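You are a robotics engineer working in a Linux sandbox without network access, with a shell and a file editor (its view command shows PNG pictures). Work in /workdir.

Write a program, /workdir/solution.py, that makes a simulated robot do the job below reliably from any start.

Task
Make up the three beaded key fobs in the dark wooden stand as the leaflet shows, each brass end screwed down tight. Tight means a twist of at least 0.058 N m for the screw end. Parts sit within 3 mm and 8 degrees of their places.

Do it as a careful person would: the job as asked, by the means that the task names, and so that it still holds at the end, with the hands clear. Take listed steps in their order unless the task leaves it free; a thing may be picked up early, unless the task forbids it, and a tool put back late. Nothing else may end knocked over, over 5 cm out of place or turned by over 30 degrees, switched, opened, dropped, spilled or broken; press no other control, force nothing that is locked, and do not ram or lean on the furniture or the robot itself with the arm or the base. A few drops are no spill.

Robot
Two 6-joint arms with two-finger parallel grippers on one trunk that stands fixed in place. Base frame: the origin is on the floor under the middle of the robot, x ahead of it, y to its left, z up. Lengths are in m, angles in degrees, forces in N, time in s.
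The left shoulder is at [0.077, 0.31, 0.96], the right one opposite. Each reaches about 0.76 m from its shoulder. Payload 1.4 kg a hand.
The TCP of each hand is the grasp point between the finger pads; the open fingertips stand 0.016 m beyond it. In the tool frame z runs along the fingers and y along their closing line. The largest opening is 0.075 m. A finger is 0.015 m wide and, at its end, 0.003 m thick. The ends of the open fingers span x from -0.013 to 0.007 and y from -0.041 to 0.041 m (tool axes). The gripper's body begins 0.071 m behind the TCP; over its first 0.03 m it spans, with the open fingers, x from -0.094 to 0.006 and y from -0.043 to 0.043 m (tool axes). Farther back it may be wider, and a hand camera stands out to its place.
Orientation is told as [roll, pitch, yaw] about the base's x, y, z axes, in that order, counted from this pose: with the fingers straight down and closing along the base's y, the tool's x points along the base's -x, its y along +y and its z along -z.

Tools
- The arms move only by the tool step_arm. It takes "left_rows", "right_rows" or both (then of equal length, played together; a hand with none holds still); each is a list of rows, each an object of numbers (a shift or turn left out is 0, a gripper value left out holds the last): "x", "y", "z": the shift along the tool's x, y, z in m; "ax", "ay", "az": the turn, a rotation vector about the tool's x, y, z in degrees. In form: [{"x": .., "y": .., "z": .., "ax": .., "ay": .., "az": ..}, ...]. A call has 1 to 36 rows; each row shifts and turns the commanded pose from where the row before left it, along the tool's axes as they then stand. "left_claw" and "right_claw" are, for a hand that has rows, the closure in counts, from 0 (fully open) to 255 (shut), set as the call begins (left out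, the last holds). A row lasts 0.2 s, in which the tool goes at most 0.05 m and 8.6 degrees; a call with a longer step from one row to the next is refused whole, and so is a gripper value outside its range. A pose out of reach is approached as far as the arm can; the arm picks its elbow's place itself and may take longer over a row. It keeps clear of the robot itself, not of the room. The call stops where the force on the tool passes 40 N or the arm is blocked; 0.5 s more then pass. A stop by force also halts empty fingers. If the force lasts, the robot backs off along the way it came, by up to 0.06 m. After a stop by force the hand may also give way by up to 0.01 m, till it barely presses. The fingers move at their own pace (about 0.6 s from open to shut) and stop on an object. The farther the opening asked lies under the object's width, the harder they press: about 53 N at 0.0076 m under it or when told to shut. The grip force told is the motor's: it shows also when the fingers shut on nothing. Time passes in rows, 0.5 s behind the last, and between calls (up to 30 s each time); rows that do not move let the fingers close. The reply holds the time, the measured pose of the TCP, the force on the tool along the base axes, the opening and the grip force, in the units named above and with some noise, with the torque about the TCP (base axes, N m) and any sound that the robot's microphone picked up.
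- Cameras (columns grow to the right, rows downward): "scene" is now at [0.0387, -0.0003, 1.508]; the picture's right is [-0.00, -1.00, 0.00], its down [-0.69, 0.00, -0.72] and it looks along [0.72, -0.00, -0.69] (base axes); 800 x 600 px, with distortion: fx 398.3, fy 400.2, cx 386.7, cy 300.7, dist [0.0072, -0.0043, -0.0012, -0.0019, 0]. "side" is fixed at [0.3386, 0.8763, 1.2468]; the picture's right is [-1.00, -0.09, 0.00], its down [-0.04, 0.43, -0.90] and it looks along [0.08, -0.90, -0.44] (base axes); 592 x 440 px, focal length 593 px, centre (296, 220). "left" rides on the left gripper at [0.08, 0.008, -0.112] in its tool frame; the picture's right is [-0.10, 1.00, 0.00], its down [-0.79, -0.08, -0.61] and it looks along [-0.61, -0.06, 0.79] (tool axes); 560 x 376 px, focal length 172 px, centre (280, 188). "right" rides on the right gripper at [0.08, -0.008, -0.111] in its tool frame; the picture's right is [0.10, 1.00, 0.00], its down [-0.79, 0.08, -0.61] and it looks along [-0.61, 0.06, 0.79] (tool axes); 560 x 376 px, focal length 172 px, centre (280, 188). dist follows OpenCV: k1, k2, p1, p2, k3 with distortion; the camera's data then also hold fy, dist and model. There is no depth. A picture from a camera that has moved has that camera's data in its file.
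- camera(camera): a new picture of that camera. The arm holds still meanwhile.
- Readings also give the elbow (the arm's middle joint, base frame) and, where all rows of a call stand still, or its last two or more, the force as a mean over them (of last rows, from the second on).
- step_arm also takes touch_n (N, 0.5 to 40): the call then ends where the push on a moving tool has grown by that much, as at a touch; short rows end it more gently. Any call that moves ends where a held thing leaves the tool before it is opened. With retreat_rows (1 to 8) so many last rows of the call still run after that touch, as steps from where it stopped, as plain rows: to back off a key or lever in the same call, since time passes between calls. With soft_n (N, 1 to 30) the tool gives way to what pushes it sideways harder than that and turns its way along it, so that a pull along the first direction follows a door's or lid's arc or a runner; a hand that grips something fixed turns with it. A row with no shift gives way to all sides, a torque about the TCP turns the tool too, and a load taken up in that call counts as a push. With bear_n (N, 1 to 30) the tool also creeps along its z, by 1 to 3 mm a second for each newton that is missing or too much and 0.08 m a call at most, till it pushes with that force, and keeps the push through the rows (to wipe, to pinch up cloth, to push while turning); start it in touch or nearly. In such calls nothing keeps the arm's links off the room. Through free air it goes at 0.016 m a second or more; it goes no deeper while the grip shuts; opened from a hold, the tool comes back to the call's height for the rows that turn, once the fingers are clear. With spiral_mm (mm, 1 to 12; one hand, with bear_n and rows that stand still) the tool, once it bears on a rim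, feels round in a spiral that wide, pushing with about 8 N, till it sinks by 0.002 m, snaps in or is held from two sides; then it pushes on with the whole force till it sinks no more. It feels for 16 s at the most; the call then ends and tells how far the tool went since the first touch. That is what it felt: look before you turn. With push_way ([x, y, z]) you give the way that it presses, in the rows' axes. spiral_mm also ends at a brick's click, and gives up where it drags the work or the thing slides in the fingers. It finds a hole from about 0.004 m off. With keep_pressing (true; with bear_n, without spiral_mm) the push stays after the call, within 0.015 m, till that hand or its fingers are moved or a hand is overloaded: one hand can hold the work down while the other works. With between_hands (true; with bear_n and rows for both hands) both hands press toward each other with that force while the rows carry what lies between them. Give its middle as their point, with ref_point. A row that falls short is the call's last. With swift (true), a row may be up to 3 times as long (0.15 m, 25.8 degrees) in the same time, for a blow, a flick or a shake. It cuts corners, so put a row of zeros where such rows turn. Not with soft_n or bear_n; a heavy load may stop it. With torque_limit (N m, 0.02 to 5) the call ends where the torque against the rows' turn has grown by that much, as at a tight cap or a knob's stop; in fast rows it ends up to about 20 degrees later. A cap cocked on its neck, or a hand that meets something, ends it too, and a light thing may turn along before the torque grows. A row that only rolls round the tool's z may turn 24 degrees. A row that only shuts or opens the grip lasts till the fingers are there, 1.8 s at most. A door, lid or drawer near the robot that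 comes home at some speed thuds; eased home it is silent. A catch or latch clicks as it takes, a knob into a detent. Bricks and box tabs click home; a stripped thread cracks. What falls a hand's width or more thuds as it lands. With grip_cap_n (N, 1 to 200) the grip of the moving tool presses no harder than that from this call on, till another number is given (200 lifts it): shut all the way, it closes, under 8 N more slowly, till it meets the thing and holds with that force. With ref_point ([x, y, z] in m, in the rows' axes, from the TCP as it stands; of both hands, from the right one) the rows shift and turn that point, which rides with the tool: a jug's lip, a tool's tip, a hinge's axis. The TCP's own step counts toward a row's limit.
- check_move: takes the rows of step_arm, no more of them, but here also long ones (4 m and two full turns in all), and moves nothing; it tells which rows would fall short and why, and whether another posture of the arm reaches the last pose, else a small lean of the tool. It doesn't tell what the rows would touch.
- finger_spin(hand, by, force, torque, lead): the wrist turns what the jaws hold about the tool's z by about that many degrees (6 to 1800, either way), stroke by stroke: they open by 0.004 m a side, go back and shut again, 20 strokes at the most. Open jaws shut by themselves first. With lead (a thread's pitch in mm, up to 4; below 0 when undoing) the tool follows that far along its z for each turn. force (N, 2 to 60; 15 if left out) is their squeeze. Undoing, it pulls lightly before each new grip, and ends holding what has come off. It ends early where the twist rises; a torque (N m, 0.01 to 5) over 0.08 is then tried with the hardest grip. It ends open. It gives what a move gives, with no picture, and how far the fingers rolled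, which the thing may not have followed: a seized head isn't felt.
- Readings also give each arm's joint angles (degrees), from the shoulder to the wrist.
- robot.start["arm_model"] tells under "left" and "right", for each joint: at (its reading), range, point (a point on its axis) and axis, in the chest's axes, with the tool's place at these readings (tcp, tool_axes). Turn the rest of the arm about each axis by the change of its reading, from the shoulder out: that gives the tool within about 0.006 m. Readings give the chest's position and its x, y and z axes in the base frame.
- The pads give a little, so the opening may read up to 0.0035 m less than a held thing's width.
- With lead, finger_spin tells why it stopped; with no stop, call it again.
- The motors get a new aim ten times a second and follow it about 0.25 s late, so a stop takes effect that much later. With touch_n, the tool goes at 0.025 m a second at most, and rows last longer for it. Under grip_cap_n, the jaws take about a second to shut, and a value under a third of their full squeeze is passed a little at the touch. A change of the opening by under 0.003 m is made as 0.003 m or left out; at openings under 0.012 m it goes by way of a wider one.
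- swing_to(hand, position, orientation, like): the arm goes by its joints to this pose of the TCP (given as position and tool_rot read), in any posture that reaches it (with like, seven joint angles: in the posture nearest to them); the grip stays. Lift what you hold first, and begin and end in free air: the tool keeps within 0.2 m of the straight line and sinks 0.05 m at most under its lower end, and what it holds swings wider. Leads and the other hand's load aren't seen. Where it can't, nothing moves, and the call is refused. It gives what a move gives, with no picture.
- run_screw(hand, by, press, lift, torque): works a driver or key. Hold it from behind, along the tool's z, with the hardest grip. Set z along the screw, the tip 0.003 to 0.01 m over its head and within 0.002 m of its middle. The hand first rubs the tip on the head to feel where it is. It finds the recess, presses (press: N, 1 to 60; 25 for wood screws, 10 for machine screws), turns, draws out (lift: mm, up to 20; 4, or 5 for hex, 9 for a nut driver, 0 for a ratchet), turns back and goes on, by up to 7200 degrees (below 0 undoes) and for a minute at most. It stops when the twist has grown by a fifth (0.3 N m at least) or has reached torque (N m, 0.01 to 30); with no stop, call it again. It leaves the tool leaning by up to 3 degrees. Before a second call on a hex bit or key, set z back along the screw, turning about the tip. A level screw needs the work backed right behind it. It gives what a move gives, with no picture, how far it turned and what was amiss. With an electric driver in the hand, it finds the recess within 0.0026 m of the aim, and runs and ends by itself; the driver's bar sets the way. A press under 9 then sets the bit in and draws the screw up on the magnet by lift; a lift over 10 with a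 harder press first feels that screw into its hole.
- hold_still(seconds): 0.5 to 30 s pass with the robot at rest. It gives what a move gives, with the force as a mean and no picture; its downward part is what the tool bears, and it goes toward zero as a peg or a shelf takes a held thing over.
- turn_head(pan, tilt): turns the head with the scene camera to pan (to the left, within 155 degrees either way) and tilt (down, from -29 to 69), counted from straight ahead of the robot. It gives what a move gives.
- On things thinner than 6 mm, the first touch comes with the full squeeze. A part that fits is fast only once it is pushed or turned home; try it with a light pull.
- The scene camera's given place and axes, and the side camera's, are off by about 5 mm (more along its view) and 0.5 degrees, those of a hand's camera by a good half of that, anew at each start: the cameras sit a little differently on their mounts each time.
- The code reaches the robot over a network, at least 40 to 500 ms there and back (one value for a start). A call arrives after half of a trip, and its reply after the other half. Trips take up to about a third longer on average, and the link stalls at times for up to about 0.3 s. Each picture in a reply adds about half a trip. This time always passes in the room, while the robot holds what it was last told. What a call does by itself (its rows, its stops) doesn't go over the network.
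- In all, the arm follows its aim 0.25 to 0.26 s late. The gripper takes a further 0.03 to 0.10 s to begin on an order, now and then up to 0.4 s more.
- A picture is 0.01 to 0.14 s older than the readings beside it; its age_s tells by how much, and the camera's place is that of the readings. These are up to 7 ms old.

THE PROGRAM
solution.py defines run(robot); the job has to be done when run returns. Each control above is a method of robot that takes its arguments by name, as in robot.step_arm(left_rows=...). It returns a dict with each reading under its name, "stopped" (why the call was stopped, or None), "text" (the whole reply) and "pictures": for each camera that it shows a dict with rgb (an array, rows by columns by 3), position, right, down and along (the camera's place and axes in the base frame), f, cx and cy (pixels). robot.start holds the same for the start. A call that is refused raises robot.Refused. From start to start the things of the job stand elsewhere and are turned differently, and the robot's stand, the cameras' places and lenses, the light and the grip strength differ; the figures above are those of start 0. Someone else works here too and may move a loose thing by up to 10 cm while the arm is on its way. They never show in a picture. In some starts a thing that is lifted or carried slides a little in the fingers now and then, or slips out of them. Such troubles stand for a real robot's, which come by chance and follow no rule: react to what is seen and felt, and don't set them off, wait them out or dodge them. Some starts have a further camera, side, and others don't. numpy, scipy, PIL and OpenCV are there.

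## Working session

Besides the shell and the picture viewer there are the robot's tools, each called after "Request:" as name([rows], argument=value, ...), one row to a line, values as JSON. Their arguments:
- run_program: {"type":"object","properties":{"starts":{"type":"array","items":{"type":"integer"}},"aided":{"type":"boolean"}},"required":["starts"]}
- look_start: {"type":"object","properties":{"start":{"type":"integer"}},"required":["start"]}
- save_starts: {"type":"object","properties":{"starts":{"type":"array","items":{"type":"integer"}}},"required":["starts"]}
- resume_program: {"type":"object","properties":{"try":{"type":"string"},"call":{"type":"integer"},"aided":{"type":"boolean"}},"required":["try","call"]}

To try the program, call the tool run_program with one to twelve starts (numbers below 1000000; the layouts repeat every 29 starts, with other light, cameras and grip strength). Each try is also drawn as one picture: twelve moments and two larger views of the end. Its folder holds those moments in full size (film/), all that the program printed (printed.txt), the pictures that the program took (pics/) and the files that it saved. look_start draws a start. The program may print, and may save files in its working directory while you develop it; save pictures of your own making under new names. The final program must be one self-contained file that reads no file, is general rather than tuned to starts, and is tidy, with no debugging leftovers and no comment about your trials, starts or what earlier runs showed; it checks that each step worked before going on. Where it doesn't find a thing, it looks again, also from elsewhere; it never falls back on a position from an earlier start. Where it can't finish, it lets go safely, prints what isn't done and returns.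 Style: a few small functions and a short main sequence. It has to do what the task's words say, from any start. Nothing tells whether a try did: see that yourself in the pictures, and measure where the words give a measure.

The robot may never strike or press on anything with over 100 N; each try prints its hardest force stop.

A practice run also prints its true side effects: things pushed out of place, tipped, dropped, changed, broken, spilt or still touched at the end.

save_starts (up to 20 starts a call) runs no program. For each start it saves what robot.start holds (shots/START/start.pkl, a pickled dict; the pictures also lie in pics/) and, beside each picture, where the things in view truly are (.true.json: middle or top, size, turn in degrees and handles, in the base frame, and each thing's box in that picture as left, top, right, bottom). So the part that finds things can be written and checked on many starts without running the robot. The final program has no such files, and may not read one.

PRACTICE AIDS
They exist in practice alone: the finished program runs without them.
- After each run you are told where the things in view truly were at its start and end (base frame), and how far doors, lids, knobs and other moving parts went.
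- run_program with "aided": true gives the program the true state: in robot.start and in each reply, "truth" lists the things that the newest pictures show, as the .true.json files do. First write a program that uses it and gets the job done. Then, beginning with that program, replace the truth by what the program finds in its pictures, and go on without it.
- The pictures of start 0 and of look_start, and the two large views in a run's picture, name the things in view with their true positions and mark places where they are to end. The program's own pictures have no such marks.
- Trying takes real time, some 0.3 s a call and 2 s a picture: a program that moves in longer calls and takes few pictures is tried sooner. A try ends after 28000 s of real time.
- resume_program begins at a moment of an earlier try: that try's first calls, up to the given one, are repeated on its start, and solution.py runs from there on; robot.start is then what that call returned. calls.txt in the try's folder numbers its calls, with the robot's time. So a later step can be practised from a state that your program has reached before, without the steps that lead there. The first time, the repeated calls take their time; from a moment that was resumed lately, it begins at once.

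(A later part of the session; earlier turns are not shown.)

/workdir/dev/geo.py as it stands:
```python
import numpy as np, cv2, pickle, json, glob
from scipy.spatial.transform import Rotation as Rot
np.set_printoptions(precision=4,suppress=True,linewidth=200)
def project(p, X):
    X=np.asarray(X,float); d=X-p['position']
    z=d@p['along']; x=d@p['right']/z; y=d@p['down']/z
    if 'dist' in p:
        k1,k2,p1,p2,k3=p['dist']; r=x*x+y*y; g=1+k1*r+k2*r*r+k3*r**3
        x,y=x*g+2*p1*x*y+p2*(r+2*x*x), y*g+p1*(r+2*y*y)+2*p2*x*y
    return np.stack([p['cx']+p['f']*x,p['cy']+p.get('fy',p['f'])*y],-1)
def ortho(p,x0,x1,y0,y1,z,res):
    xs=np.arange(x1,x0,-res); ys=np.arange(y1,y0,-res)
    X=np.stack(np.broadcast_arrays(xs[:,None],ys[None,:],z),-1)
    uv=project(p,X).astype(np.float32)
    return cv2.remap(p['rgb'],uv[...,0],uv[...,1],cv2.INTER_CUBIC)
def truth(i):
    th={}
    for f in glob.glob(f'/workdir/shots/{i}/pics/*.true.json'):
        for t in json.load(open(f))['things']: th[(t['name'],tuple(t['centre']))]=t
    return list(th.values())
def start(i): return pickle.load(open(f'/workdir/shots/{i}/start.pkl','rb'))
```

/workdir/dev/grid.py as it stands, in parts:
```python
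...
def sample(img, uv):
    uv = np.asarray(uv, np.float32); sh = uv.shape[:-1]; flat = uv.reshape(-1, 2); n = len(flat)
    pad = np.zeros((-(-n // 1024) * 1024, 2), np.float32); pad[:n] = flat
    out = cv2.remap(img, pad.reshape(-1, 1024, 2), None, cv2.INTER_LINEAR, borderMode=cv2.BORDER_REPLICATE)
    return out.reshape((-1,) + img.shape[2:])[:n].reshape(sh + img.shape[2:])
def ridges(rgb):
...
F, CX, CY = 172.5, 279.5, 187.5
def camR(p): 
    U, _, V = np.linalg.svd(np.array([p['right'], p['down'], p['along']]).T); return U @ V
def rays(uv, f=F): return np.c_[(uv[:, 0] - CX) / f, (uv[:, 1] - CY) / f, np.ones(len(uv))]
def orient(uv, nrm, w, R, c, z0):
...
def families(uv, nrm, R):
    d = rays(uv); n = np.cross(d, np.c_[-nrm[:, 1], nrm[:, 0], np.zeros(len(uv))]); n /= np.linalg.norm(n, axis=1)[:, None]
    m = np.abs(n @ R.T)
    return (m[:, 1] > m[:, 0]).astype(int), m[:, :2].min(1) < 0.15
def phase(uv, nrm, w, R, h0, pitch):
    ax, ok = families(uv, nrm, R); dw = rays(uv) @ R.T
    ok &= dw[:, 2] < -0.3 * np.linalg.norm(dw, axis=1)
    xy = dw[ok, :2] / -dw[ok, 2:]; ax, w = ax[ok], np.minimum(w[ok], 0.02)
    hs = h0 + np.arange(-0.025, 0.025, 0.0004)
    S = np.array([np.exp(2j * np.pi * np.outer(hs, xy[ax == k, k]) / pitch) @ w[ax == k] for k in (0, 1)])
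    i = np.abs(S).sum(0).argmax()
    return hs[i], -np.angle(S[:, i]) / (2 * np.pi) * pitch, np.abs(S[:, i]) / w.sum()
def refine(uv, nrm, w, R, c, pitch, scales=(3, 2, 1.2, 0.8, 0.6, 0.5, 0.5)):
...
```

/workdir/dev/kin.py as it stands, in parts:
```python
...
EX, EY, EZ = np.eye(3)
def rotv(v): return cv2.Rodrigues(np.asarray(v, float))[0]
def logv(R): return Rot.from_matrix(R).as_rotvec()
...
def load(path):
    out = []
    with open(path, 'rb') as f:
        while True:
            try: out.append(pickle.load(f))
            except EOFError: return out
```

View /workdir/v/a.png

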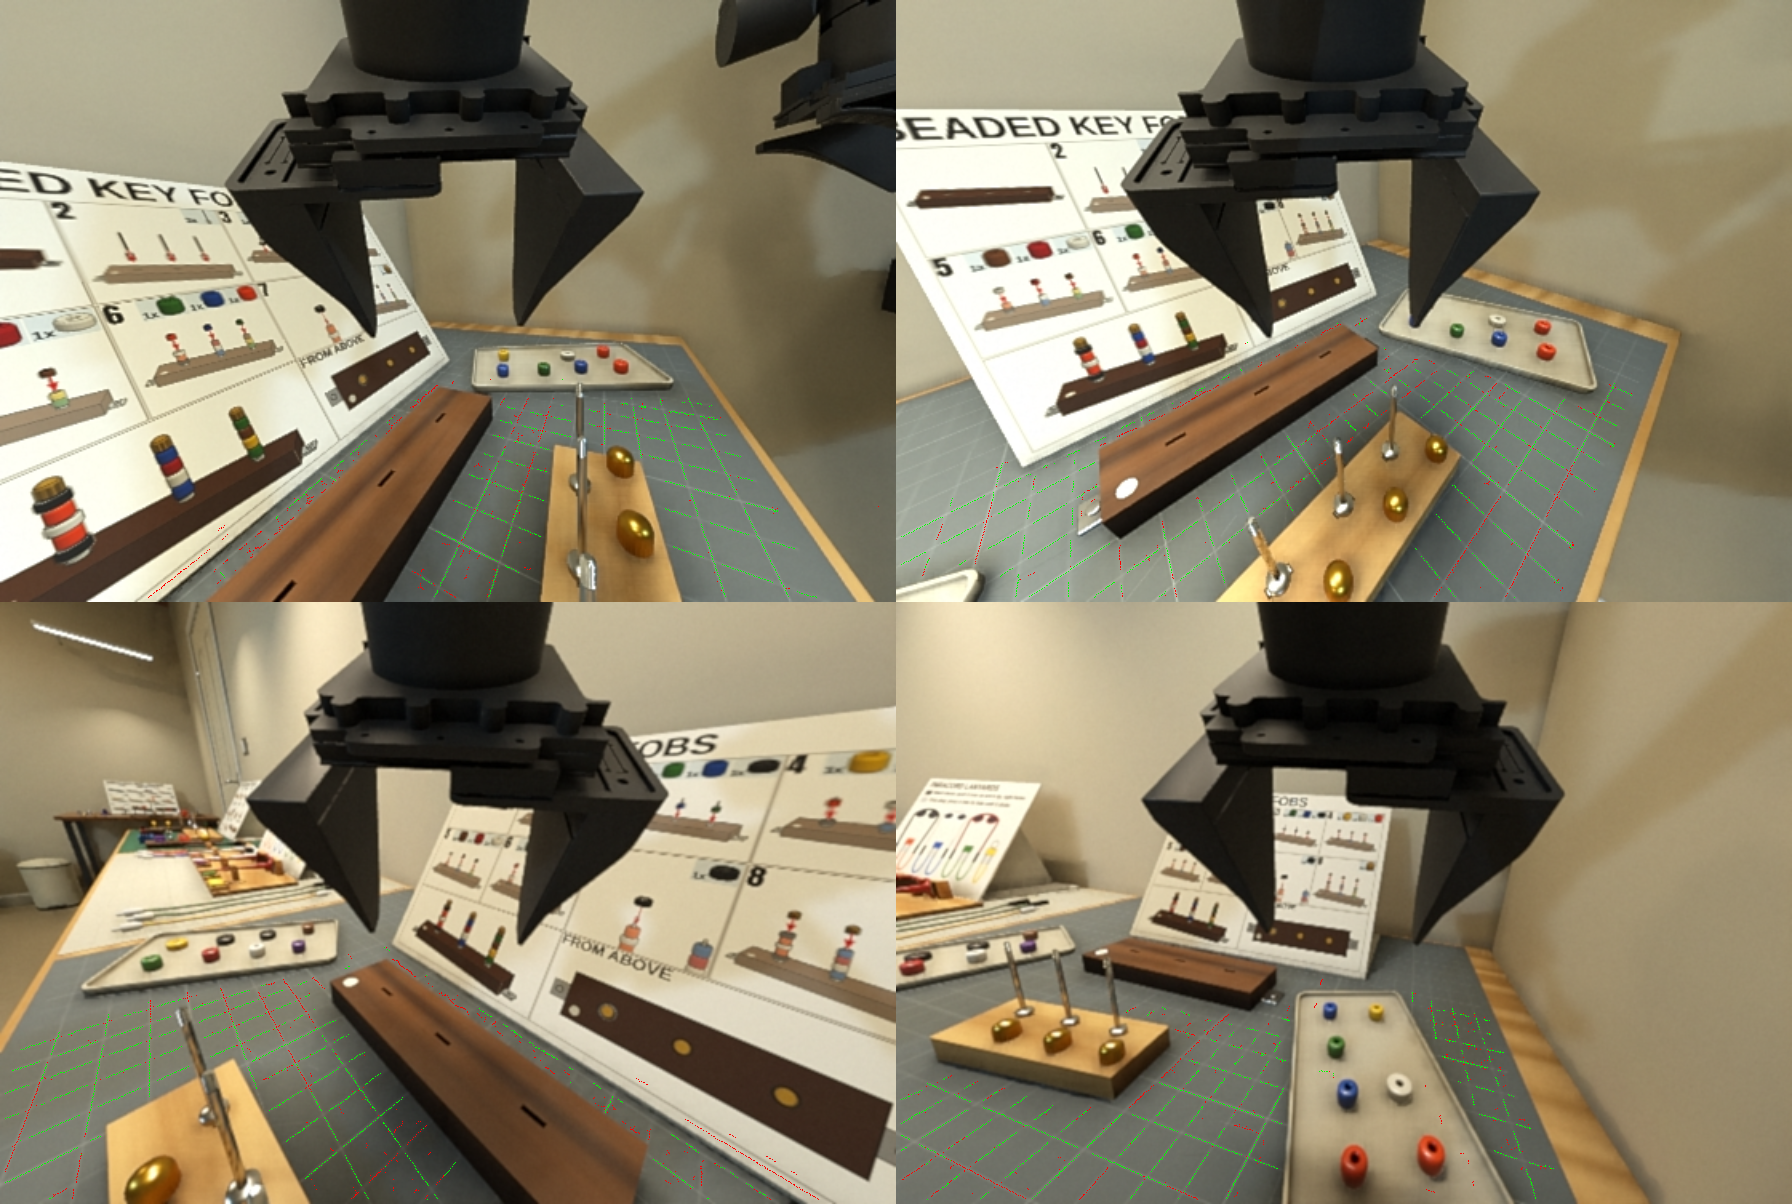

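```bash
cd /workdir; cat > v/a.py <<'E'
import sys; sys.path.insert(0,'dev')
from grid import *
from scipy.signal import find_peaks
L=[l for l in load('runs/004_start0/log.pkl') if l['tag']=='cal']
T=[]
for i in (6,9,21,36):
    l=L[i]
    p=l['pic']; uv,nrm,w=ridges(p['rgb']); R0_=camR(p); c=p['position']
    R,keep=orient(uv,nrm,w,R0_,c,0.741)
    h,ph,q=phase(uv[keep],nrm[keep],w[keep],R,c[2]-0.741,0.025)
    R2,c2,H,inl,use,u2,ax,k=refine(uv,nrm,w,R,np.array([*ph,h]),0.025,scales=(3,2,2,2,2,1.5,1.5,1.2,1.2,1,1,1,1,1))
    c2[:2]+=np.round((c[:2]-c2[:2])/0.025)*0.025
    dw=rays(u2)@R2.T; X=c2+dw*(-c2[2]/dw[:,2])[:,None]
    for a in (0,1):
        x=X[use&(ax==a),a]; hh,b=np.histogram(x,np.arange(-0.5,0.9,0.0002)); hh=ndi.gaussian_filter1d(hh*1.,3)
        pk=find_peaks(hh,height=1.5,distance=30)[0]; print(i,a,(b[pk]*1000).round(1),np.diff(b[pk]*1000).round(1))
    xs=np.arange(0.65,0.35,-0.0006); ys=np.arange(0.25,-0.25,-0.0006)
    P=np.stack(np.broadcast_arrays(xs[:,None],ys[None,:],0.),-1); d=(P-c2)@R2
    o=sample(p['rgb'],np.stack([CX+F*d[...,0]/d[...,2],CY+F*d[...,1]/d[...,2]],-1)).astype(np.float32)
    T.append(np.clip((o-cv2.GaussianBlur(o,(0,0),6))*6+128,0,255).astype(np.uint8))
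cv2.imwrite('v/a.png',np.vstack([np.hstack(T[:2]),np.hstack(T[2:])])[:,:,::-1])
E
python3 v/a.py
```

```text
6 0 [374.4 399.8 425.2 450.2 475.  501.2 525.  550. ] [25.4 25.4 25.  24.8 26.2 23.8 25. ]
6 1 [-200.2 -175.2 -149.6 -123.8 -100.6  -75.4  -50.   -24.6   -0.2   24.8   50.2   75.6   99.6  124.8  149.8  175.   198.4  223.2] [25.  25.6 25.8 23.2 25.2 25.4 25.4 24.4 25.  25.4 25.4 24.  25.2 25.  25.2 23.4 24.8]
9 0 [374.6 399.6 425.  450.  475.  500.4 525.6 550.2 575.6 600.2 625.2 639.8 649. ] [25.  25.4 25.  25.  25.4 25.2 24.6 25.4 24.6 25.  14.6  9.2]
9 1 [-149.8 -124.4 -100.6  -75.   -49.6  -24.6   -0.2   25.4   50.6   76.    99.8  124.8  149.8  174.8  198.   222.6] [25.4 23.8 25.6 25.4 25.  24.4 25.6 25.2 25.4 23.8 25.  25.  25.  23.2 24.6]
21 0 [399.  424.4 450.4 475.6 499.2 525.2 550.  575.2 601.2 624.8 650.2 660.8 675.  700.2] [25.4 26.  25.2 23.6 26.  24.8 25.2 26.  23.6 25.4 10.6 14.2 25.2]
21 1 [-148.6 -123.4 -100.4  -75.4  -50.2  -24.8    0.6   25.2   50.6   75.6   99.6  124.6  150.   175.4  199.4  224.6  249.8  349.4] [25.2 23.  25.  25.2 25.4 25.4 24.6 25.4 25.  24.  25.  25.4 25.4 24.  25.2 25.2 99.6]
36 0 [374.4 399.8 424.8 439.2 450.  475.4 501.2 526.  549.8 575.2 599.6 625.2 650.  675.  700. ] [25.4 25.  14.4 10.8 25.4 25.8 24.8 23.8 25.4 24.4 25.6 24.8 25.  25. ]
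36 1 [-375.  -349.8 -324.8 -301.8 -277.2 -200.4 -175.4 -150.  -124.6 -100.6  -75.4  -50.   -24.6   -0.8   25. ] [25.2 25.  23.  24.6 76.8 25.  25.4 25.4 24.  25.2 25.4 25.4 23.8 25.8]
```

View /workdir/v/a.png

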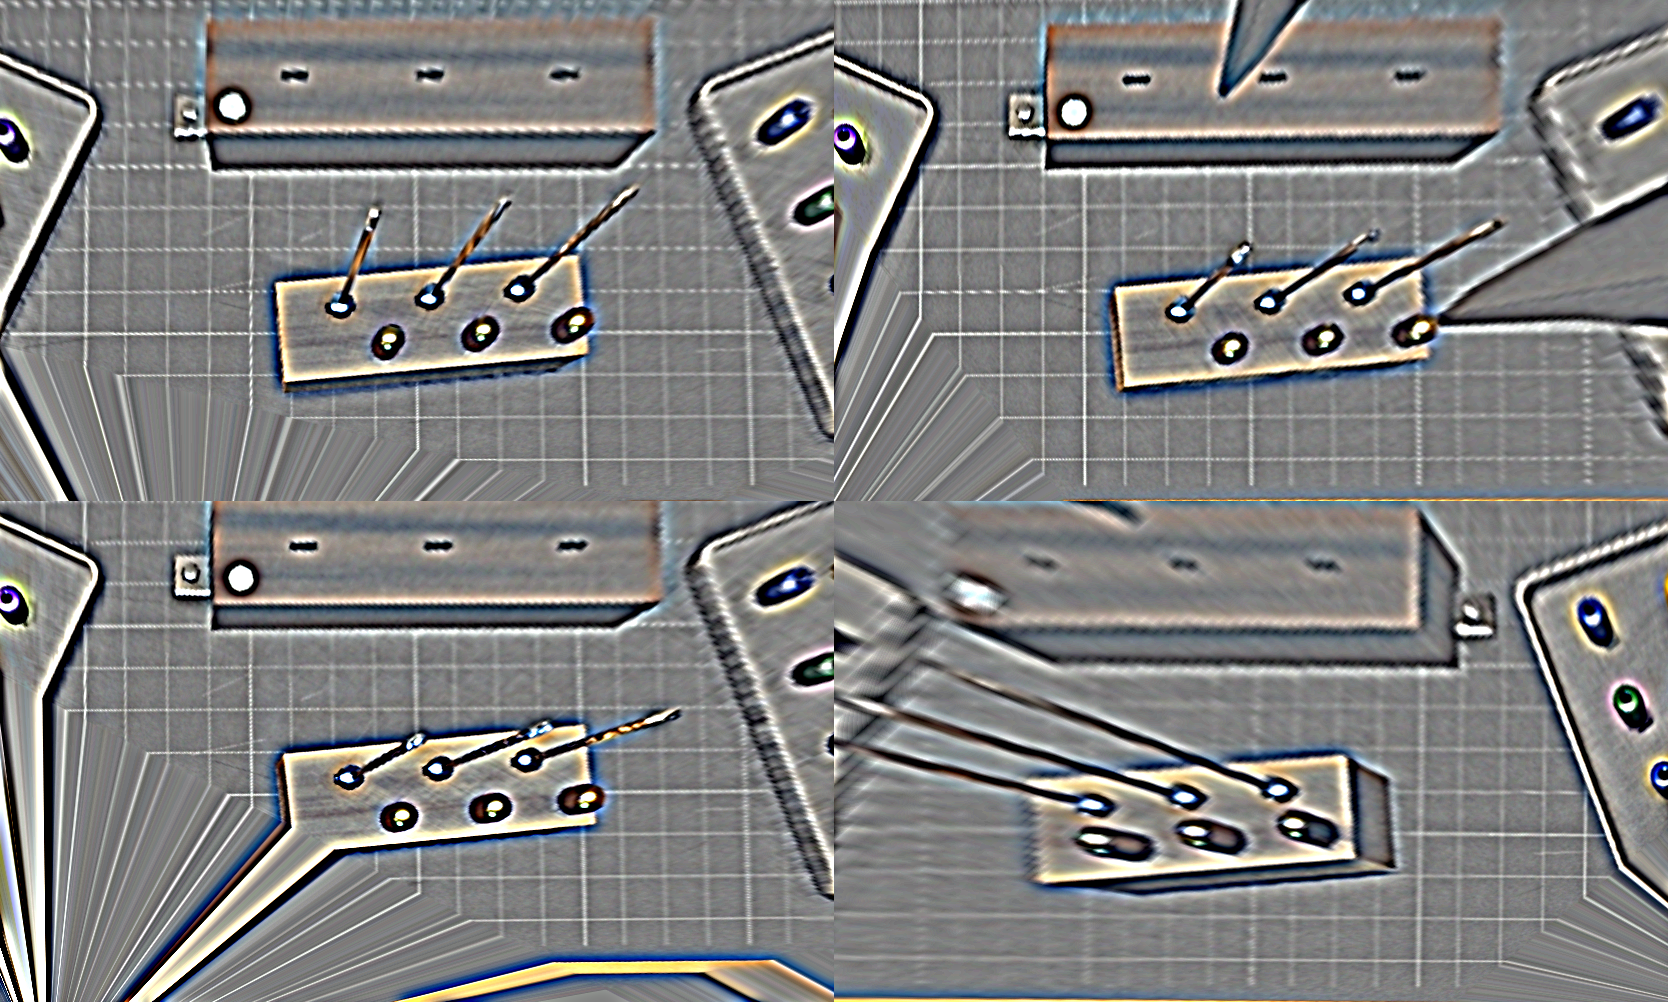

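```bash
cd /workdir; cat >> dev/grid.py <<'E'
TILE = 0.1
LINES = np.array([0, 0.254, 0.507, 0.76, 1.0]) * TILE
def nearest_line(x):
    base = np.floor(x / TILE) * TILE
    return base + LINES[np.abs((x - base)[:, None] - LINES).argmin(1)]
def orient2(uv, nrm, w, R, h):
    ax, _ = families(uv, nrm, R); d = rays(uv); d /= np.linalg.norm(d, axis=1)[:, None]
    near = (d @ R.T)[:, 2] < -h / 0.45
    N, W, A = [], [], []
    px = np.round(uv).astype(int)
    for a in (0, 1):
        m = np.zeros((376, 560), np.uint8); sel = near & (ax == a); m[px[sel, 1], px[sel, 0]] = 1
        lab = ndi.label(cv2.dilate(m, np.ones((2, 2), np.uint8)), np.ones((3, 3)))[0][px[:, 1], px[:, 0]] * sel
        for k in np.nonzero(np.bincount(lab)[1:] >= 9)[0] + 1:
            P = d[lab == k]; ev, V = np.linalg.eigh(P.T @ P)
            if np.sqrt(max(ev[0], 0) / len(P)) < 0.4 / F: N.append(V[:, 0]); W.append(min(np.sqrt(ev[1]) * F / 0.35, 200)); A.append(1 - a)
    if len(N) < 6: return R
    N, W, A = np.array(N), np.array(W), np.array(A); idx = np.arange(len(N))
    for sc in (20, 10, 6, 4, 3, 2, 2, 1.5, 1.5, 1.5):
        m = N @ R.T; e = m[idx, A] * W; J = np.cross(m, np.eye(3)[A]) * W[:, None]; ww = 1 / (1 + (e / sc) ** 2)
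        R = rotv(-np.linalg.solve(J.T @ (J * ww[:, None]) + 100 * np.eye(3), J.T @ (ww * e))) @ R
    return R
def refine2(uv, nrm, w, R, c, scales=(3, 2, 2, 1.5, 1.2, 1, 0.8, 0.7, 0.7, 0.7)):
    ax, ok = families(uv, nrm, R); d = rays(uv)[ok]; ax, w = ax[ok], np.minimum(w[ok], 0.02) / 0.02; idx = np.arange(len(d))
    for sc in scales:
        dw = d @ R.T; t = -c[2] / np.minimum(dw[:, 2], -1e-3); X = c + dw * t[:, None]
        k = nearest_line(X[idx, ax])
        E = np.eye(3)[ax]; n = E * c[2] + np.outer(k - c[ax], EZ)
        px = F / np.linalg.norm((n @ R)[:, :2], axis=1)
        e = (n * dw).sum(1) * px
        J = np.c_[np.cross(dw, n), -E[:, :2] * dw[:, 2:], dw[idx, ax]] * px[:, None]
        use = (np.abs(0.025 * dw[:, 2]) * px > 6) & (t * np.linalg.norm(dw, axis=1) < 0.45) & (dw[:, 2] < 0)
        ww = w / (1 + (e / sc) ** 2) ** 2 * use
        H = J.T @ (J * ww[:, None]); dx = -np.linalg.solve(H + np.eye(6), J.T @ (ww * e))
        R = rotv(dx[:3]) @ R; c = c + dx[3:]
    return dict(R=R, c=c, H=H, score=ww.sum(), tot=(w * use).sum(), e=e, ww=ww, ax=ax, k=k, uv=uv[ok], use=use)
def lock(p, z0=0.741):
    uv, nrm, w = ridges(p['rgb']); c = p['position']; R = camR(p)
    R = orient2(uv, nrm, w, R, c[2] - z0); R = orient2(uv, nrm, w, R, c[2] - z0)
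    h, ph, q = phase(uv, nrm, w, R, c[2] - z0, 0.025)
    f = refine(uv, nrm, w, R, np.array([*ph, h]), 0.025, scales=(3, 2, 2, 2, 1.5, 1.5))
    R1, c1 = f[0], f[1]
    ax, ok = families(uv, nrm, R1); dw = rays(uv) @ R1.T; X = c1 + dw * (-c1[2] / np.minimum(dw[:, 2], -1e-3))[:, None]
    for a in (0, 1):
        x = X[:, a] / 0.025; sel = ok & (ax == a) & (np.abs(x - np.round(x)) < 0.1) & (dw[:, 2] < -0.3)
        k = np.round(x[sel]).astype(int) % 4
        c1[a] -= 0.025 * np.argmax(np.bincount(k, w[sel], 4) / (np.bincount(k, minlength=4) + 5))
    out = refine2(uv, nrm, w, R1, c1); out['R1'] = R
    return out
E
cat > v/a.py <<'E'
import sys; sys.path.insert(0,'dev')
from grid import *
for st in (0,11):
  L=[l for l in load(f'runs/004_start{st}/log.pkl') if l['tag']=='cal']
  for i,l in enumerate(L):
    p=l['pic']; f=lock(p); l['fit']=f; R0_=camR(p); c=p['position']
    sd=np.sqrt(np.diag(np.linalg.inv(f['H'])))*0.3
    if i%4==0: print(i,l['cam'],np.degrees(logv(f['R1']@R0_.T)).round(2),np.degrees(logv(f['R']@R0_.T)).round(2),((f['c'][:2]-c[:2])%0.1*1000).round(1),round((f['c'][2]-c[2]+.741)*1000,1),int(f['score']),round(f['score']/f['tot'],2),np.degrees(sd[:3]).round(3),(sd[3:]*1000).round(2))
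  pickle.dump(L,open(f'v/cal{st}.pkl','wb'))
E
time python3 v/a.py
```

```text
0 left [ 0.65 -0.77 -1.48] [ 0.6  -0.99 -1.19] [35.2 92. ] -9.7 901 0.63 [0.02  0.02  0.015] [0.11 0.06 0.08]
4 left [ 1.53 -3.12 -0.93] [ 0.78  1.18 -1.97] [36.3 92.5] -2.0 858 0.67 [0.019 0.033 0.016] [0.12 0.11 0.15]
8 left [ 0.51 -0.9  -1.18] [ 0.45 -1.21 -0.87] [79.9 91.3] -12.3 848 0.62 [0.025 0.02  0.016] [0.12 0.08 0.11]
12 left [ 0.62 -0.64 -1.92] [ 1.01  1.03 -1.75] [35.6 93.3] -3.4 1185 0.63 [0.016 0.029 0.01 ] [0.12 0.1  0.1 ]
16 left [ 1.19  0.11 -1.56] [ 0.66 -0.98 -0.93] [33.5 92.9] -9.1 926 0.59 [0.022 0.022 0.008] [0.1  0.08 0.1 ]
20 left [ 1.   -0.56 -1.83] [ 0.57  0.5  -1.79] [39.3 91. ] -5.0 1246 0.57 [0.017 0.024 0.009] [0.09 0.07 0.09]
24 right [-4.44  3.43  1.49] [-3.26  4.35  1.41] [51.2 79.5] -2.6 1106 0.6 [0.025 0.027 0.01 ] [0.1  0.1  0.11]
28 right [-1.13  4.47  1.61] [-1.44  6.08  1.81] [41.1 84.6] -2.8 869 0.69 [0.014 0.026 0.014] [0.08 0.09 0.09]
32 right [-4.24  4.13  1.47] [-4.08  4.66  1.25] [44.5 78.1] -5.8 1041 0.6 [0.009 0.021 0.008] [0.07 0.05 0.07]
36 right [-2.43  4.25  1.05] [-1.15  4.98  0.96] [42.6 89.7] -6.2 1224 0.57 [0.014 0.018 0.007] [0.07 0.06 0.06]
40 right [-2.46  4.52  1.02] [-1.55  5.88  1.39] [45.1 88.2] -4.0 1025 0.61 [0.014 0.027 0.009] [0.1  0.07 0.09]
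44 right [-2.17  4.36  1.71] [-2.31  5.57  1.18] [48.3 82.4] 1.4 1321 0.48 [0.011 0.021 0.005] [0.1  0.06 0.04]/workdir/dev/grid.py:97: RuntimeWarning: divide by zero encountered in divide
  px = F / np.linalg.norm((n @ R)[:, :2], axis=1)
/workdir/dev/grid.py:98: RuntimeWarning: invalid value encountered in multiply
  e = (n * dw).sum(1) * px
/workdir/dev/grid.py:99: RuntimeWarning: invalid value encountered in multiply
  J = np.c_[np.cross(dw, n), -E[:, :2] * dw[:, 2:], dw[idx, ax]] * px[:, None]
/workdir/dev/grid.py:102: RuntimeWarning: invalid value encountered in matmul
  H = J.T @ (J * ww[:, None]); dx = -np.linalg.solve(H + np.eye(6), J.T @ (ww * e))
numpy/linalg/_linalg.py:2431: RuntimeWarning: invalid value encountered in det
  r = _umath_linalg.det(a, signature=signature)
Traceback (most recent call last):
  File "/workdir/v/a.py", line 8, in <module>
    if i%4==0: print(i,l['cam'],np.degrees(logv(f['R1']@R0_.T)).round(2),np.degrees(logv(f['R']@R0_.T)).round(2),((f['c'][:2]-c[:2])%0.1*1000).round(1),round((f['c'][2]-c[2]+.741)*1000,1),int(f['score']),round(f['score']/f['tot'],2),np.degrees(sd[:3]).round(3),(sd[3:]*1000).round(2))
                                                                                    ~~~~^^^^^^^^^^^^^^
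  File "/workdir/dev/kin.py", line 7, in logv
    def logv(R): return Rot.from_matrix(R).as_rotvec()
                        ~~~~~~~~~~~~~~~^^^
  File "scipy/spatial/transform/_rotation.pyx", line 1159, in scipy.spatial.transform._rotation.Rotation.from_matrix
numpy.linalg.LinAlgError: SVD did not converge

real	0m3.831s
user	0m7.201s
sys	0m0.262s
```

```bash
cd /workdir; export OMP_NUM_THREADS=1; cat > v/a.py <<'E'
import sys; sys.path.insert(0,'dev')
from grid import *
L=[l for l in load('runs/004_start11/log.pkl') if l['tag']=='cal']
ims=[]
for i in (0,10,30,40):
    p=L[i]['pic']; uv,nrm,w=ridges(p['rgb']); print(len(uv),{k:v for k,v in p.items() if k not in ('rgb','right','down','along')})
    im=cv2.resize(p['rgb'],None,fx=1.6,fy=1.6)
    for (u,v) in uv: im[int(v*1.6+.5),int(u*1.6+.5)]=(0,255,0)
    ims.append(im[::-1,::-1])
cv2.imwrite('v/a.png',np.vstack([np.hstack(ims[:2]),np.hstack(ims[2:])])[:,:,::-1])
from geo import start
for i in range(20):
    s=start(i)['pictures']; print(i,[(s[c]['rgb'].shape[:2],s[c]['f'],s[c]['cx'],s[c]['cy'],s[c].get('dist')) for c in ('left','right')])
E
python3 v/a.py
```

```text
12008 {'position': array([0.4639, 0.1273, 0.9206]), 'f': 172.5, 'cx': 280.0, 'cy': 188.0, 'age_s': 0.101}
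15656 {'position': array([0.3973, 0.0562, 0.9719]), 'f': 172.5, 'cx': 280.0, 'cy': 188.0, 'age_s': 0.09}
3375 {'position': array([ 0.4767, -0.0898,  0.9346]), 'f': 172.5, 'cx': 280.0, 'cy': 188.0, 'age_s': 0.092}
3840 {'position': array([ 0.3194, -0.2627,  0.9496]), 'f': 172.5, 'cx': 280.0, 'cy': 188.0, 'age_s': 0.112}
0 [((376, 560), 172.5, 280.0, 188.0, None), ((376, 560), 172.5, 280.0, 188.0, None)]
1 [((376, 560), 172.5, 280.0, 188.0, None), ((376, 560), 172.5, 280.0, 188.0, None)]
2 [((376, 560), 172.5, 280.0, 188.0, None), ((376, 560), 172.5, 280.0, 188.0, None)]
3 [((376, 560), 172.5, 280.0, 188.0, None), ((376, 560), 172.5, 280.0, 188.0, None)]
4 [((376, 560), 172.5, 280.0, 188.0, None), ((376, 560), 172.5, 280.0, 188.0, None)]
5 [((376, 560), 172.5, 280.0, 188.0, None), ((376, 560), 172.5, 280.0, 188.0, None)]
6 [((376, 560), 172.5, 280.0, 188.0, None), ((376, 560), 172.5, 280.0, 188.0, None)]
7 [((376, 560), 172.5, 280.0, 188.0, None), ((376, 560), 172.5, 280.0, 188.0, None)]
8 [((376, 560), 172.5, 280.0, 188.0, None), ((376, 560), 172.5, 280.0, 188.0, None)]
9 [((376, 560), 172.5, 280.0, 188.0, None), ((376, 560), 172.5, 280.0, 188.0, None)]
10 [((376, 560), 172.5, 280.0, 188.0, None), ((376, 560), 172.5, 280.0, 188.0, None)]
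11 [((376, 560), 172.5, 280.0, 188.0, None), ((376, 560), 172.5, 280.0, 188.0, None)]
12 [((376, 560), 172.5, 280.0, 188.0, None), ((376, 560), 172.5, 280.0, 188.0, None)]
13 [((376, 560), 172.5, 280.0, 188.0, None), ((376, 560), 172.5, 280.0, 188.0, None)]
14 [((376, 560), 172.5, 280.0, 188.0, None), ((376, 560), 172.5, 280.0, 188.0, None)]
15 [((376, 560), 172.5, 280.0, 188.0, None), ((376, 560), 172.5, 280.0, 188.0, None)]
16 [((376, 560), 172.5, 280.0, 188.0, None), ((376, 560), 172.5, 280.0, 188.0, None)]
17 [((376, 560), 172.5, 280.0, 188.0, None), ((376, 560), 172.5, 280.0, 188.0, None)]
18 [((376, 560), 172.5, 280.0, 188.0, None), ((376, 560), 172.5, 280.0, 188.0, None)]
19 [((376, 560), 172.5, 280.0, 188.0, None), ((376, 560), 172.5, 280.0, 188.0, None)]
```

View /workdir/v/a.png

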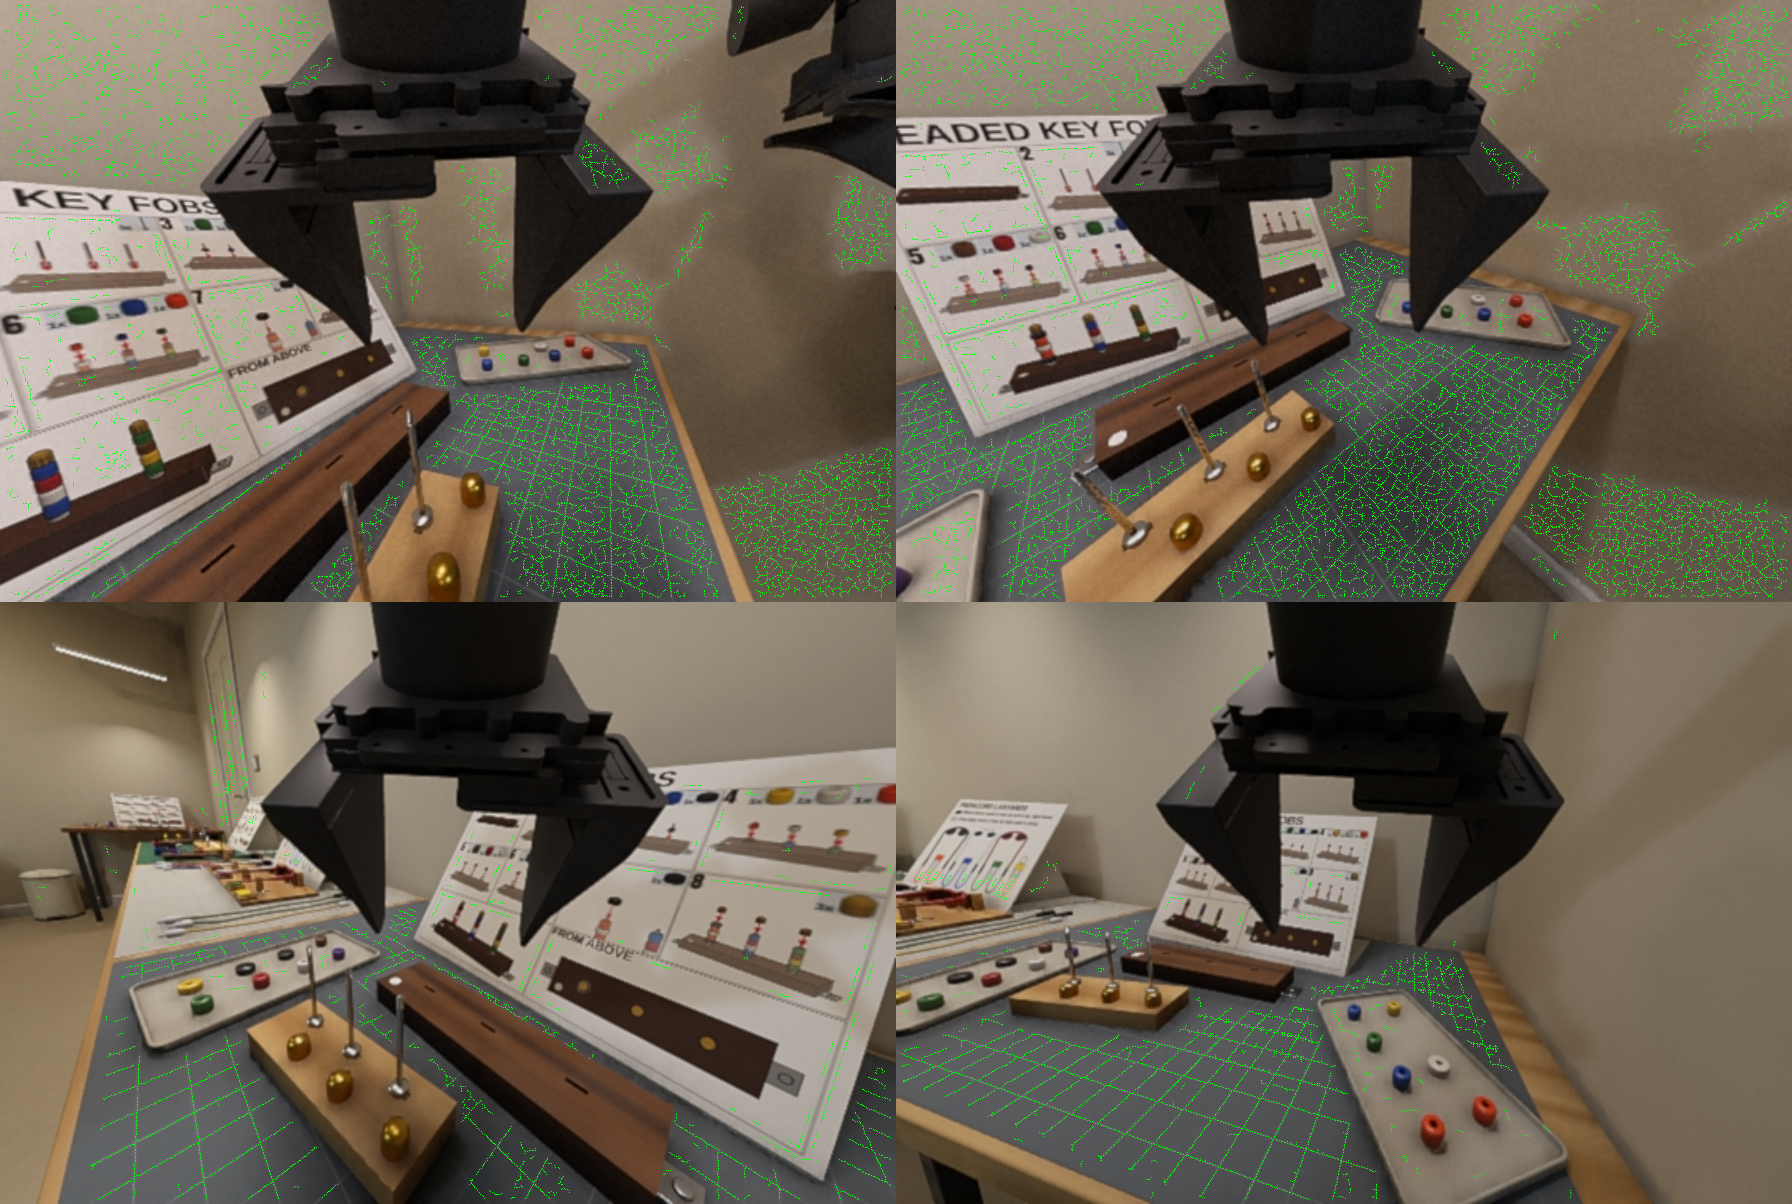

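```bash
cd /workdir; export OMP_NUM_THREADS=1; cat > dev/grid2.py <<'E'
from grid import *
VV, UU = np.mgrid[:376, :560].astype(np.float32)
RAYS = np.stack([(UU - CX) / F, (VV - CY) / F, np.ones_like(UU)], -1)
def grid_points(rgb, R, h):
    """Points on the mat's lines: rays, which way the line runs, and weight."""
    img = cv2.GaussianBlur(rgb.astype(np.float32), (0, 0), 0.7); grey = img.mean(2)
    soft = cv2.GaussianBlur(img, (0, 0), 2.0); level = soft.mean(2) + 8
    fine = (grey - cv2.medianBlur(grey, 5)) / level
    log = np.log(soft + 8)
    rough = ndi.maximum_filter(np.abs(cv2.Sobel(log, -1, 1, 0)).max(2) + np.abs(cv2.Sobel(log, -1, 0, 1)).max(2), 3) / 8
    world = RAYS @ R.T.astype(np.float32)
    ok = (rough < 0.035) & (soft[..., 0] - soft[..., 2] < 0.28 * level) & (level > 35) & (-world[..., 2] > h / 0.45 * np.linalg.norm(world, axis=2))
    ok[:3] = ok[-3:] = False; ok[:, :3] = ok[:, -3:] = False
    fine = (grey - cv2.GaussianBlur(grey, (0, 0), 2.0)) / level * ok
    out = []
    for a in (0, 1):
        v = R[1 - a].astype(np.float32)
        t = v[:2] - RAYS[..., :2] * v[2]; t /= np.linalg.norm(t, axis=2, keepdims=True) + 1e-9
        tx, ty = np.ascontiguousarray(t[..., 0]), np.ascontiguousarray(t[..., 1])
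        m = sum(cv2.remap(fine, UU + k * tx, VV + k * ty, cv2.INTER_LINEAR) for k in np.arange(-9, 9.1, 1.5, dtype=np.float32)) / 13
        lo, hi = (cv2.remap(m, UU - k * ty, VV + k * tx, cv2.INTER_CUBIC) for k in (-1, 1))
        floor = max(0.003, -np.percentile(m[ok], 10)) if ok.any() else 1
        sel = ok & (m > floor) & (m > lo) & (m > hi)
        off = 0.5 * (hi - lo)[sel] / (2 * m - lo - hi)[sel]
        uv = np.c_[UU[sel] - off * ty[sel], VV[sel] + off * tx[sel]]
        out.append((uv, np.minimum(m[sel] / floor - 0.7, 2.0), m[sel]))
    return out
def vanish(pts, R, a, span=9.0):
    uv, w, _ = pts[a]; d = rays(uv) @ R.T; d /= np.linalg.norm(d, axis=1)[:, None]
    best = np.zeros(2)
    for step, n, width in ((0.75, int(span / 0.75), 1.6 / F), (0.2, 4, 1.0 / F)):
        g = np.radians(np.arange(-n, n + 1) * step); cand = best + np.stack(np.meshgrid(g, g), -1).reshape(-1, 2); sc = []
        for s, z in cand:
            phi = np.arctan2(d[:, a] - s * d[:, 1 - a], -(d[:, 2] - z * d[:, 1 - a]))
            hist = np.bincount(((phi + 3.2) / width * 2).astype(int), w); hist = np.convolve(hist, [1, 2, 1])
            sc.append((np.diff(hist[::1]) ** 2).sum())
        best = cand[np.argmax(sc)]
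    v = np.zeros(3); v[1 - a], v[a], v[2] = 1, *best
    return v / np.linalg.norm(v)
def fit_grid(pts, R, c, scales=(2, 1.5, 1.2, 1, 0.8, 0.7, 0.7), prior=None):
    d = rays(np.vstack([p[0] for p in pts])); w = np.concatenate([p[1] for p in pts]) / 2; ax = np.repeat([0, 1], [len(p[1]) for p in pts]); idx = np.arange(len(d))
    E = np.eye(3)[ax]; x = np.zeros(6); P = np.eye(6) if prior is None else prior
    for sc in scales:
        dw = d @ R.T; t = -c[2] / np.minimum(dw[:, 2], -1e-3)
        n = E * c[2] + np.outer(nearest_line(c[ax] + dw[idx, ax] * t) - c[ax], EZ)
        px = F / (np.linalg.norm((n @ R)[:, :2], axis=1) + 1e-9)
        e = (n * dw).sum(1) * px
        J = np.c_[np.cross(dw, n), -E[:, :2] * dw[:, 2:], dw[idx, ax]] * px[:, None]
        use = -0.025 * dw[:, 2] * px > 6
        ww = w / (1 + (e / sc) ** 2) ** 2 * use
        H = J.T @ (J * ww[:, None]); dx = -np.linalg.solve(H + P, J.T @ (ww * e) + P @ x)
        R = rotv(dx[:3]) @ R; c = c + dx[3:]; x += dx
    return dict(R=R, c=c, H=H, score=ww.sum(), tot=(w * use).sum())
def lock2(p, z0=0.741):
    c = p['position']; R = camR(p); h0 = c[2] - z0
    pts = grid_points(p['rgb'], R, h0)
    vy, vx = vanish(pts, R, 0), vanish(pts, R, 1)
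    U, _, V = np.linalg.svd(np.array([vx, vy, np.cross(vx, vy)])); R = R1 = U @ V @ R
    pts = grid_points(p['rgb'], R, h0)
    hs = h0 + np.arange(-0.025, 0.02, 0.0004); S = []
    for a in (0, 1):
        dw = rays(pts[a][0]) @ R.T
        S.append(np.exp(2j * np.pi / 0.025 * np.outer(hs, dw[:, a] / -dw[:, 2])) @ pts[a][1])
    i = np.abs(S).sum(0).argmax(); c1 = np.array([*(-np.angle(np.array(S)[:, i]) / (2 * np.pi) * 0.025), hs[i]])
    f = fit_grid(pts, R, c1, (3, 3, 2, 2, 2, 1.5, 1.5)); R, c1 = f['R'], f['c']
    for a in (0, 1):
        dw = rays(pts[a][0]) @ R.T; x = (c1[a] - c1[2] * dw[:, a] / dw[:, 2]) / 0.025; sel = np.abs(x - np.round(x)) < 0.07
        k = np.round(x[sel]).astype(int) % 4
        c1[a] -= 0.025 * np.argmax(np.bincount(k, pts[a][2][sel] ** 2, 4) / (np.bincount(k, minlength=4) + 15))
    f = fit_grid(pts, R, c1); f['R1'] = R1
    return f
E
cat > v/a.py <<'E'
import sys; sys.path.insert(0,'dev')
from grid2 import *
for st in (0,11):
  L=[l for l in load(f'runs/004_start{st}/log.pkl') if l['tag']=='cal']
  for i,l in enumerate(L):
    p=l['pic']; f=lock2(p); l['fit']=f; R0_=camR(p); c=p['position']
    sd=np.sqrt(np.diag(np.linalg.inv(f['H'])))*0.3
    if i%4==0 or (st==11 and i%2==0): print(i,l['cam'],np.degrees(logv(f['R1']@R0_.T)).round(2),np.degrees(logv(f['R']@R0_.T)).round(2),((f['c'][:2]-c[:2])%0.1*1000).round(1),round((f['c'][2]-c[2]+.741)*1000,1),int(f['score']),round(f['score']/f['tot'],2))
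  pickle.dump(L,open(f'v/cal{st}.pkl','wb'))
E
time python3 v/a.py
```

```text
0 left [ 1.31 -0.73 -1.5 ] [ 0.65 -0.94 -1.21] [35.3 91.5] -9.8 1407 0.77
4 left [ 1.46 -0.53 -1.62] [ 0.84  1.42 -2.01] [37.2 92.4] -0.9 1546 0.75
8 left [ 1.51 -0.53 -1.6 ] [ 0.74 -1.14 -0.97] [80.5 90.9] -10.8 1269 0.67
12 left [ 0.9   0.01 -1.8 ] [ 1.16  1.44 -1.77] [37.5 92.6] -2.1 1789 0.72
16 left [ 0.96 -0.59 -1.47] [ 0.83 -0.86 -0.92] [33.9 92.2] -8.6 1423 0.65
20 left [ 0.95 -0.18 -1.85] [ 0.86  0.75 -1.7 ] [39.4 90. ] -3.5 1880 0.56
24 right [-3.74  4.94  1.5 ] [-3.44  4.68  1.44] [52.3 80. ] -1.3 1555 0.65
28 right [-2.8   5.13  0.95] [-1.56  6.25  1.77] [41.2 84.9] -1.8 1332 0.75
32 right [-4.25  4.    1.32] [-4.14  4.83  1.29] [44.8 78.2] -5.2 1409 0.64
36 right [-1.85  4.71  1.2 ] [-1.22  5.12  0.98] [42.9 89.7] -5.6 1672 0.61
40 right [-1.85  5.32  1.6 ] [-1.71  6.11  1.33] [45.6 88.8] -3.0 1472 0.66
44 right [-2.19  4.72  1.6 ] [-2.33  5.52  1.17] [47.7 82.5] 1.6 1964 0.55
0 left [ 1.46 -0.93 -1.02] [ 1.14 -1.42 -0.77] [88.5 83.5] -4.3 1228 0.64
2 left [ 1.16 -0.53 -1.4 ] [ 0.88  0.32 -1.31] [95.2 84. ] -2.3 1665 0.61
4 left [ 0.95 -0.34 -1.5 ] [ 0.96  0.81 -1.34] [94.7 86.9] -1.3 1541 0.61
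6 left [ 1.35  0.07 -1.4 ] [ 1.14  0.83 -1.33] [96.9 87.5] -4.0 2231 0.67
8 left [ 1.51 -0.73 -1.4 ] [ 0.45 -1.17 -0.97] [86.7 81.5] -11.0 1396 0.72
10 left [ 0.75 -0.34 -1.6 ] [ 1.12  0.33 -1.14] [94.4 86. ] -6.1 1620 0.6
12 left [ 1.15 -0.39 -1.3 ] [ 1.09  1.08 -1.32] [96.7 88.5] -2.8 1917 0.6
14 left [ 1.11 -0.54 -1.32] [ 0.97 -0.65 -0.8 ] [88.7 81.7] -5.9 1769 0.63
16 left [ 1.65 -0.58 -1.2 ] [ 0.76 -0.61 -0.94] [92.5 83.8] -6.6 1273 0.62
18 left [ 1.1  -0.18 -1.6 ] [ 0.33  0.38 -1.79] [67.3 87.7] -6.4 2393 0.61
20 left [ 0.96 -0.74 -1.5 ] [ 0.81  0.36 -1.34] [94.9 82.5] -3.2 1711 0.55
22 left [ 0.05 -0.2  -1.77] [ 0.65  1.03 -1.79] [95.7 88.6] -3.5 1972 0.61
24 right [-2.04  1.37  0.85] [-2.07  2.62  0.76] [93.9 85. ] 1.8 1772 0.76
26 right [-1.89  1.86  0.65] [-1.2   1.85  0.47] [86.8 85.4] -5.3 1650 0.7
28 right [-2.06  2.64  0.85] [-0.27  3.11  1.59] [89.9 89.1] -1.5 1762 0.74
30 right [-5.77  1.95  0.85] [-4.01  2.64  2.47] [20.2 84.8] 11.6 680 0.38
32 right [-1.88  1.92  1.22] [-2.28  2.49  0.91] [90.4 84.4] -1.6 2145 0.81
34 right [-0.53  2.21  1.12] [-0.32  2.69  0.99] [87.1 91.8] -2.2 1684 0.61
36 right [-1.14  2.26  0.75] [-0.52  2.75  0.71] [87.7 91.6] -1.1 1751 0.65
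38 right [-1.43  2.22  1.12] [-1.52  2.56  0.66] [87.6 89.2] -0.6 2151 0.62
40 right [-0.58  2.1   1.12] [-0.42  2.78  1.28] [90.5 90.4] -2.1 2042 0.81
42 right [-1.84  1.36  0.75] [-1.67  1.93  0.44] [88.5 84.8] -3.3 1647 0.72
44 right [-1.69  1.66  0.85] [-1.28  3.11  0.85] [94.1 87.3] 1.9 2195 0.71
46 right [-0.33  2.05  0.85] [-0.49  2.34  0.3 ] [81.8 94.5] -4.8 2108 0.68
real	0m16.493s
user	0m17.753s
sys	0m1.380s
```

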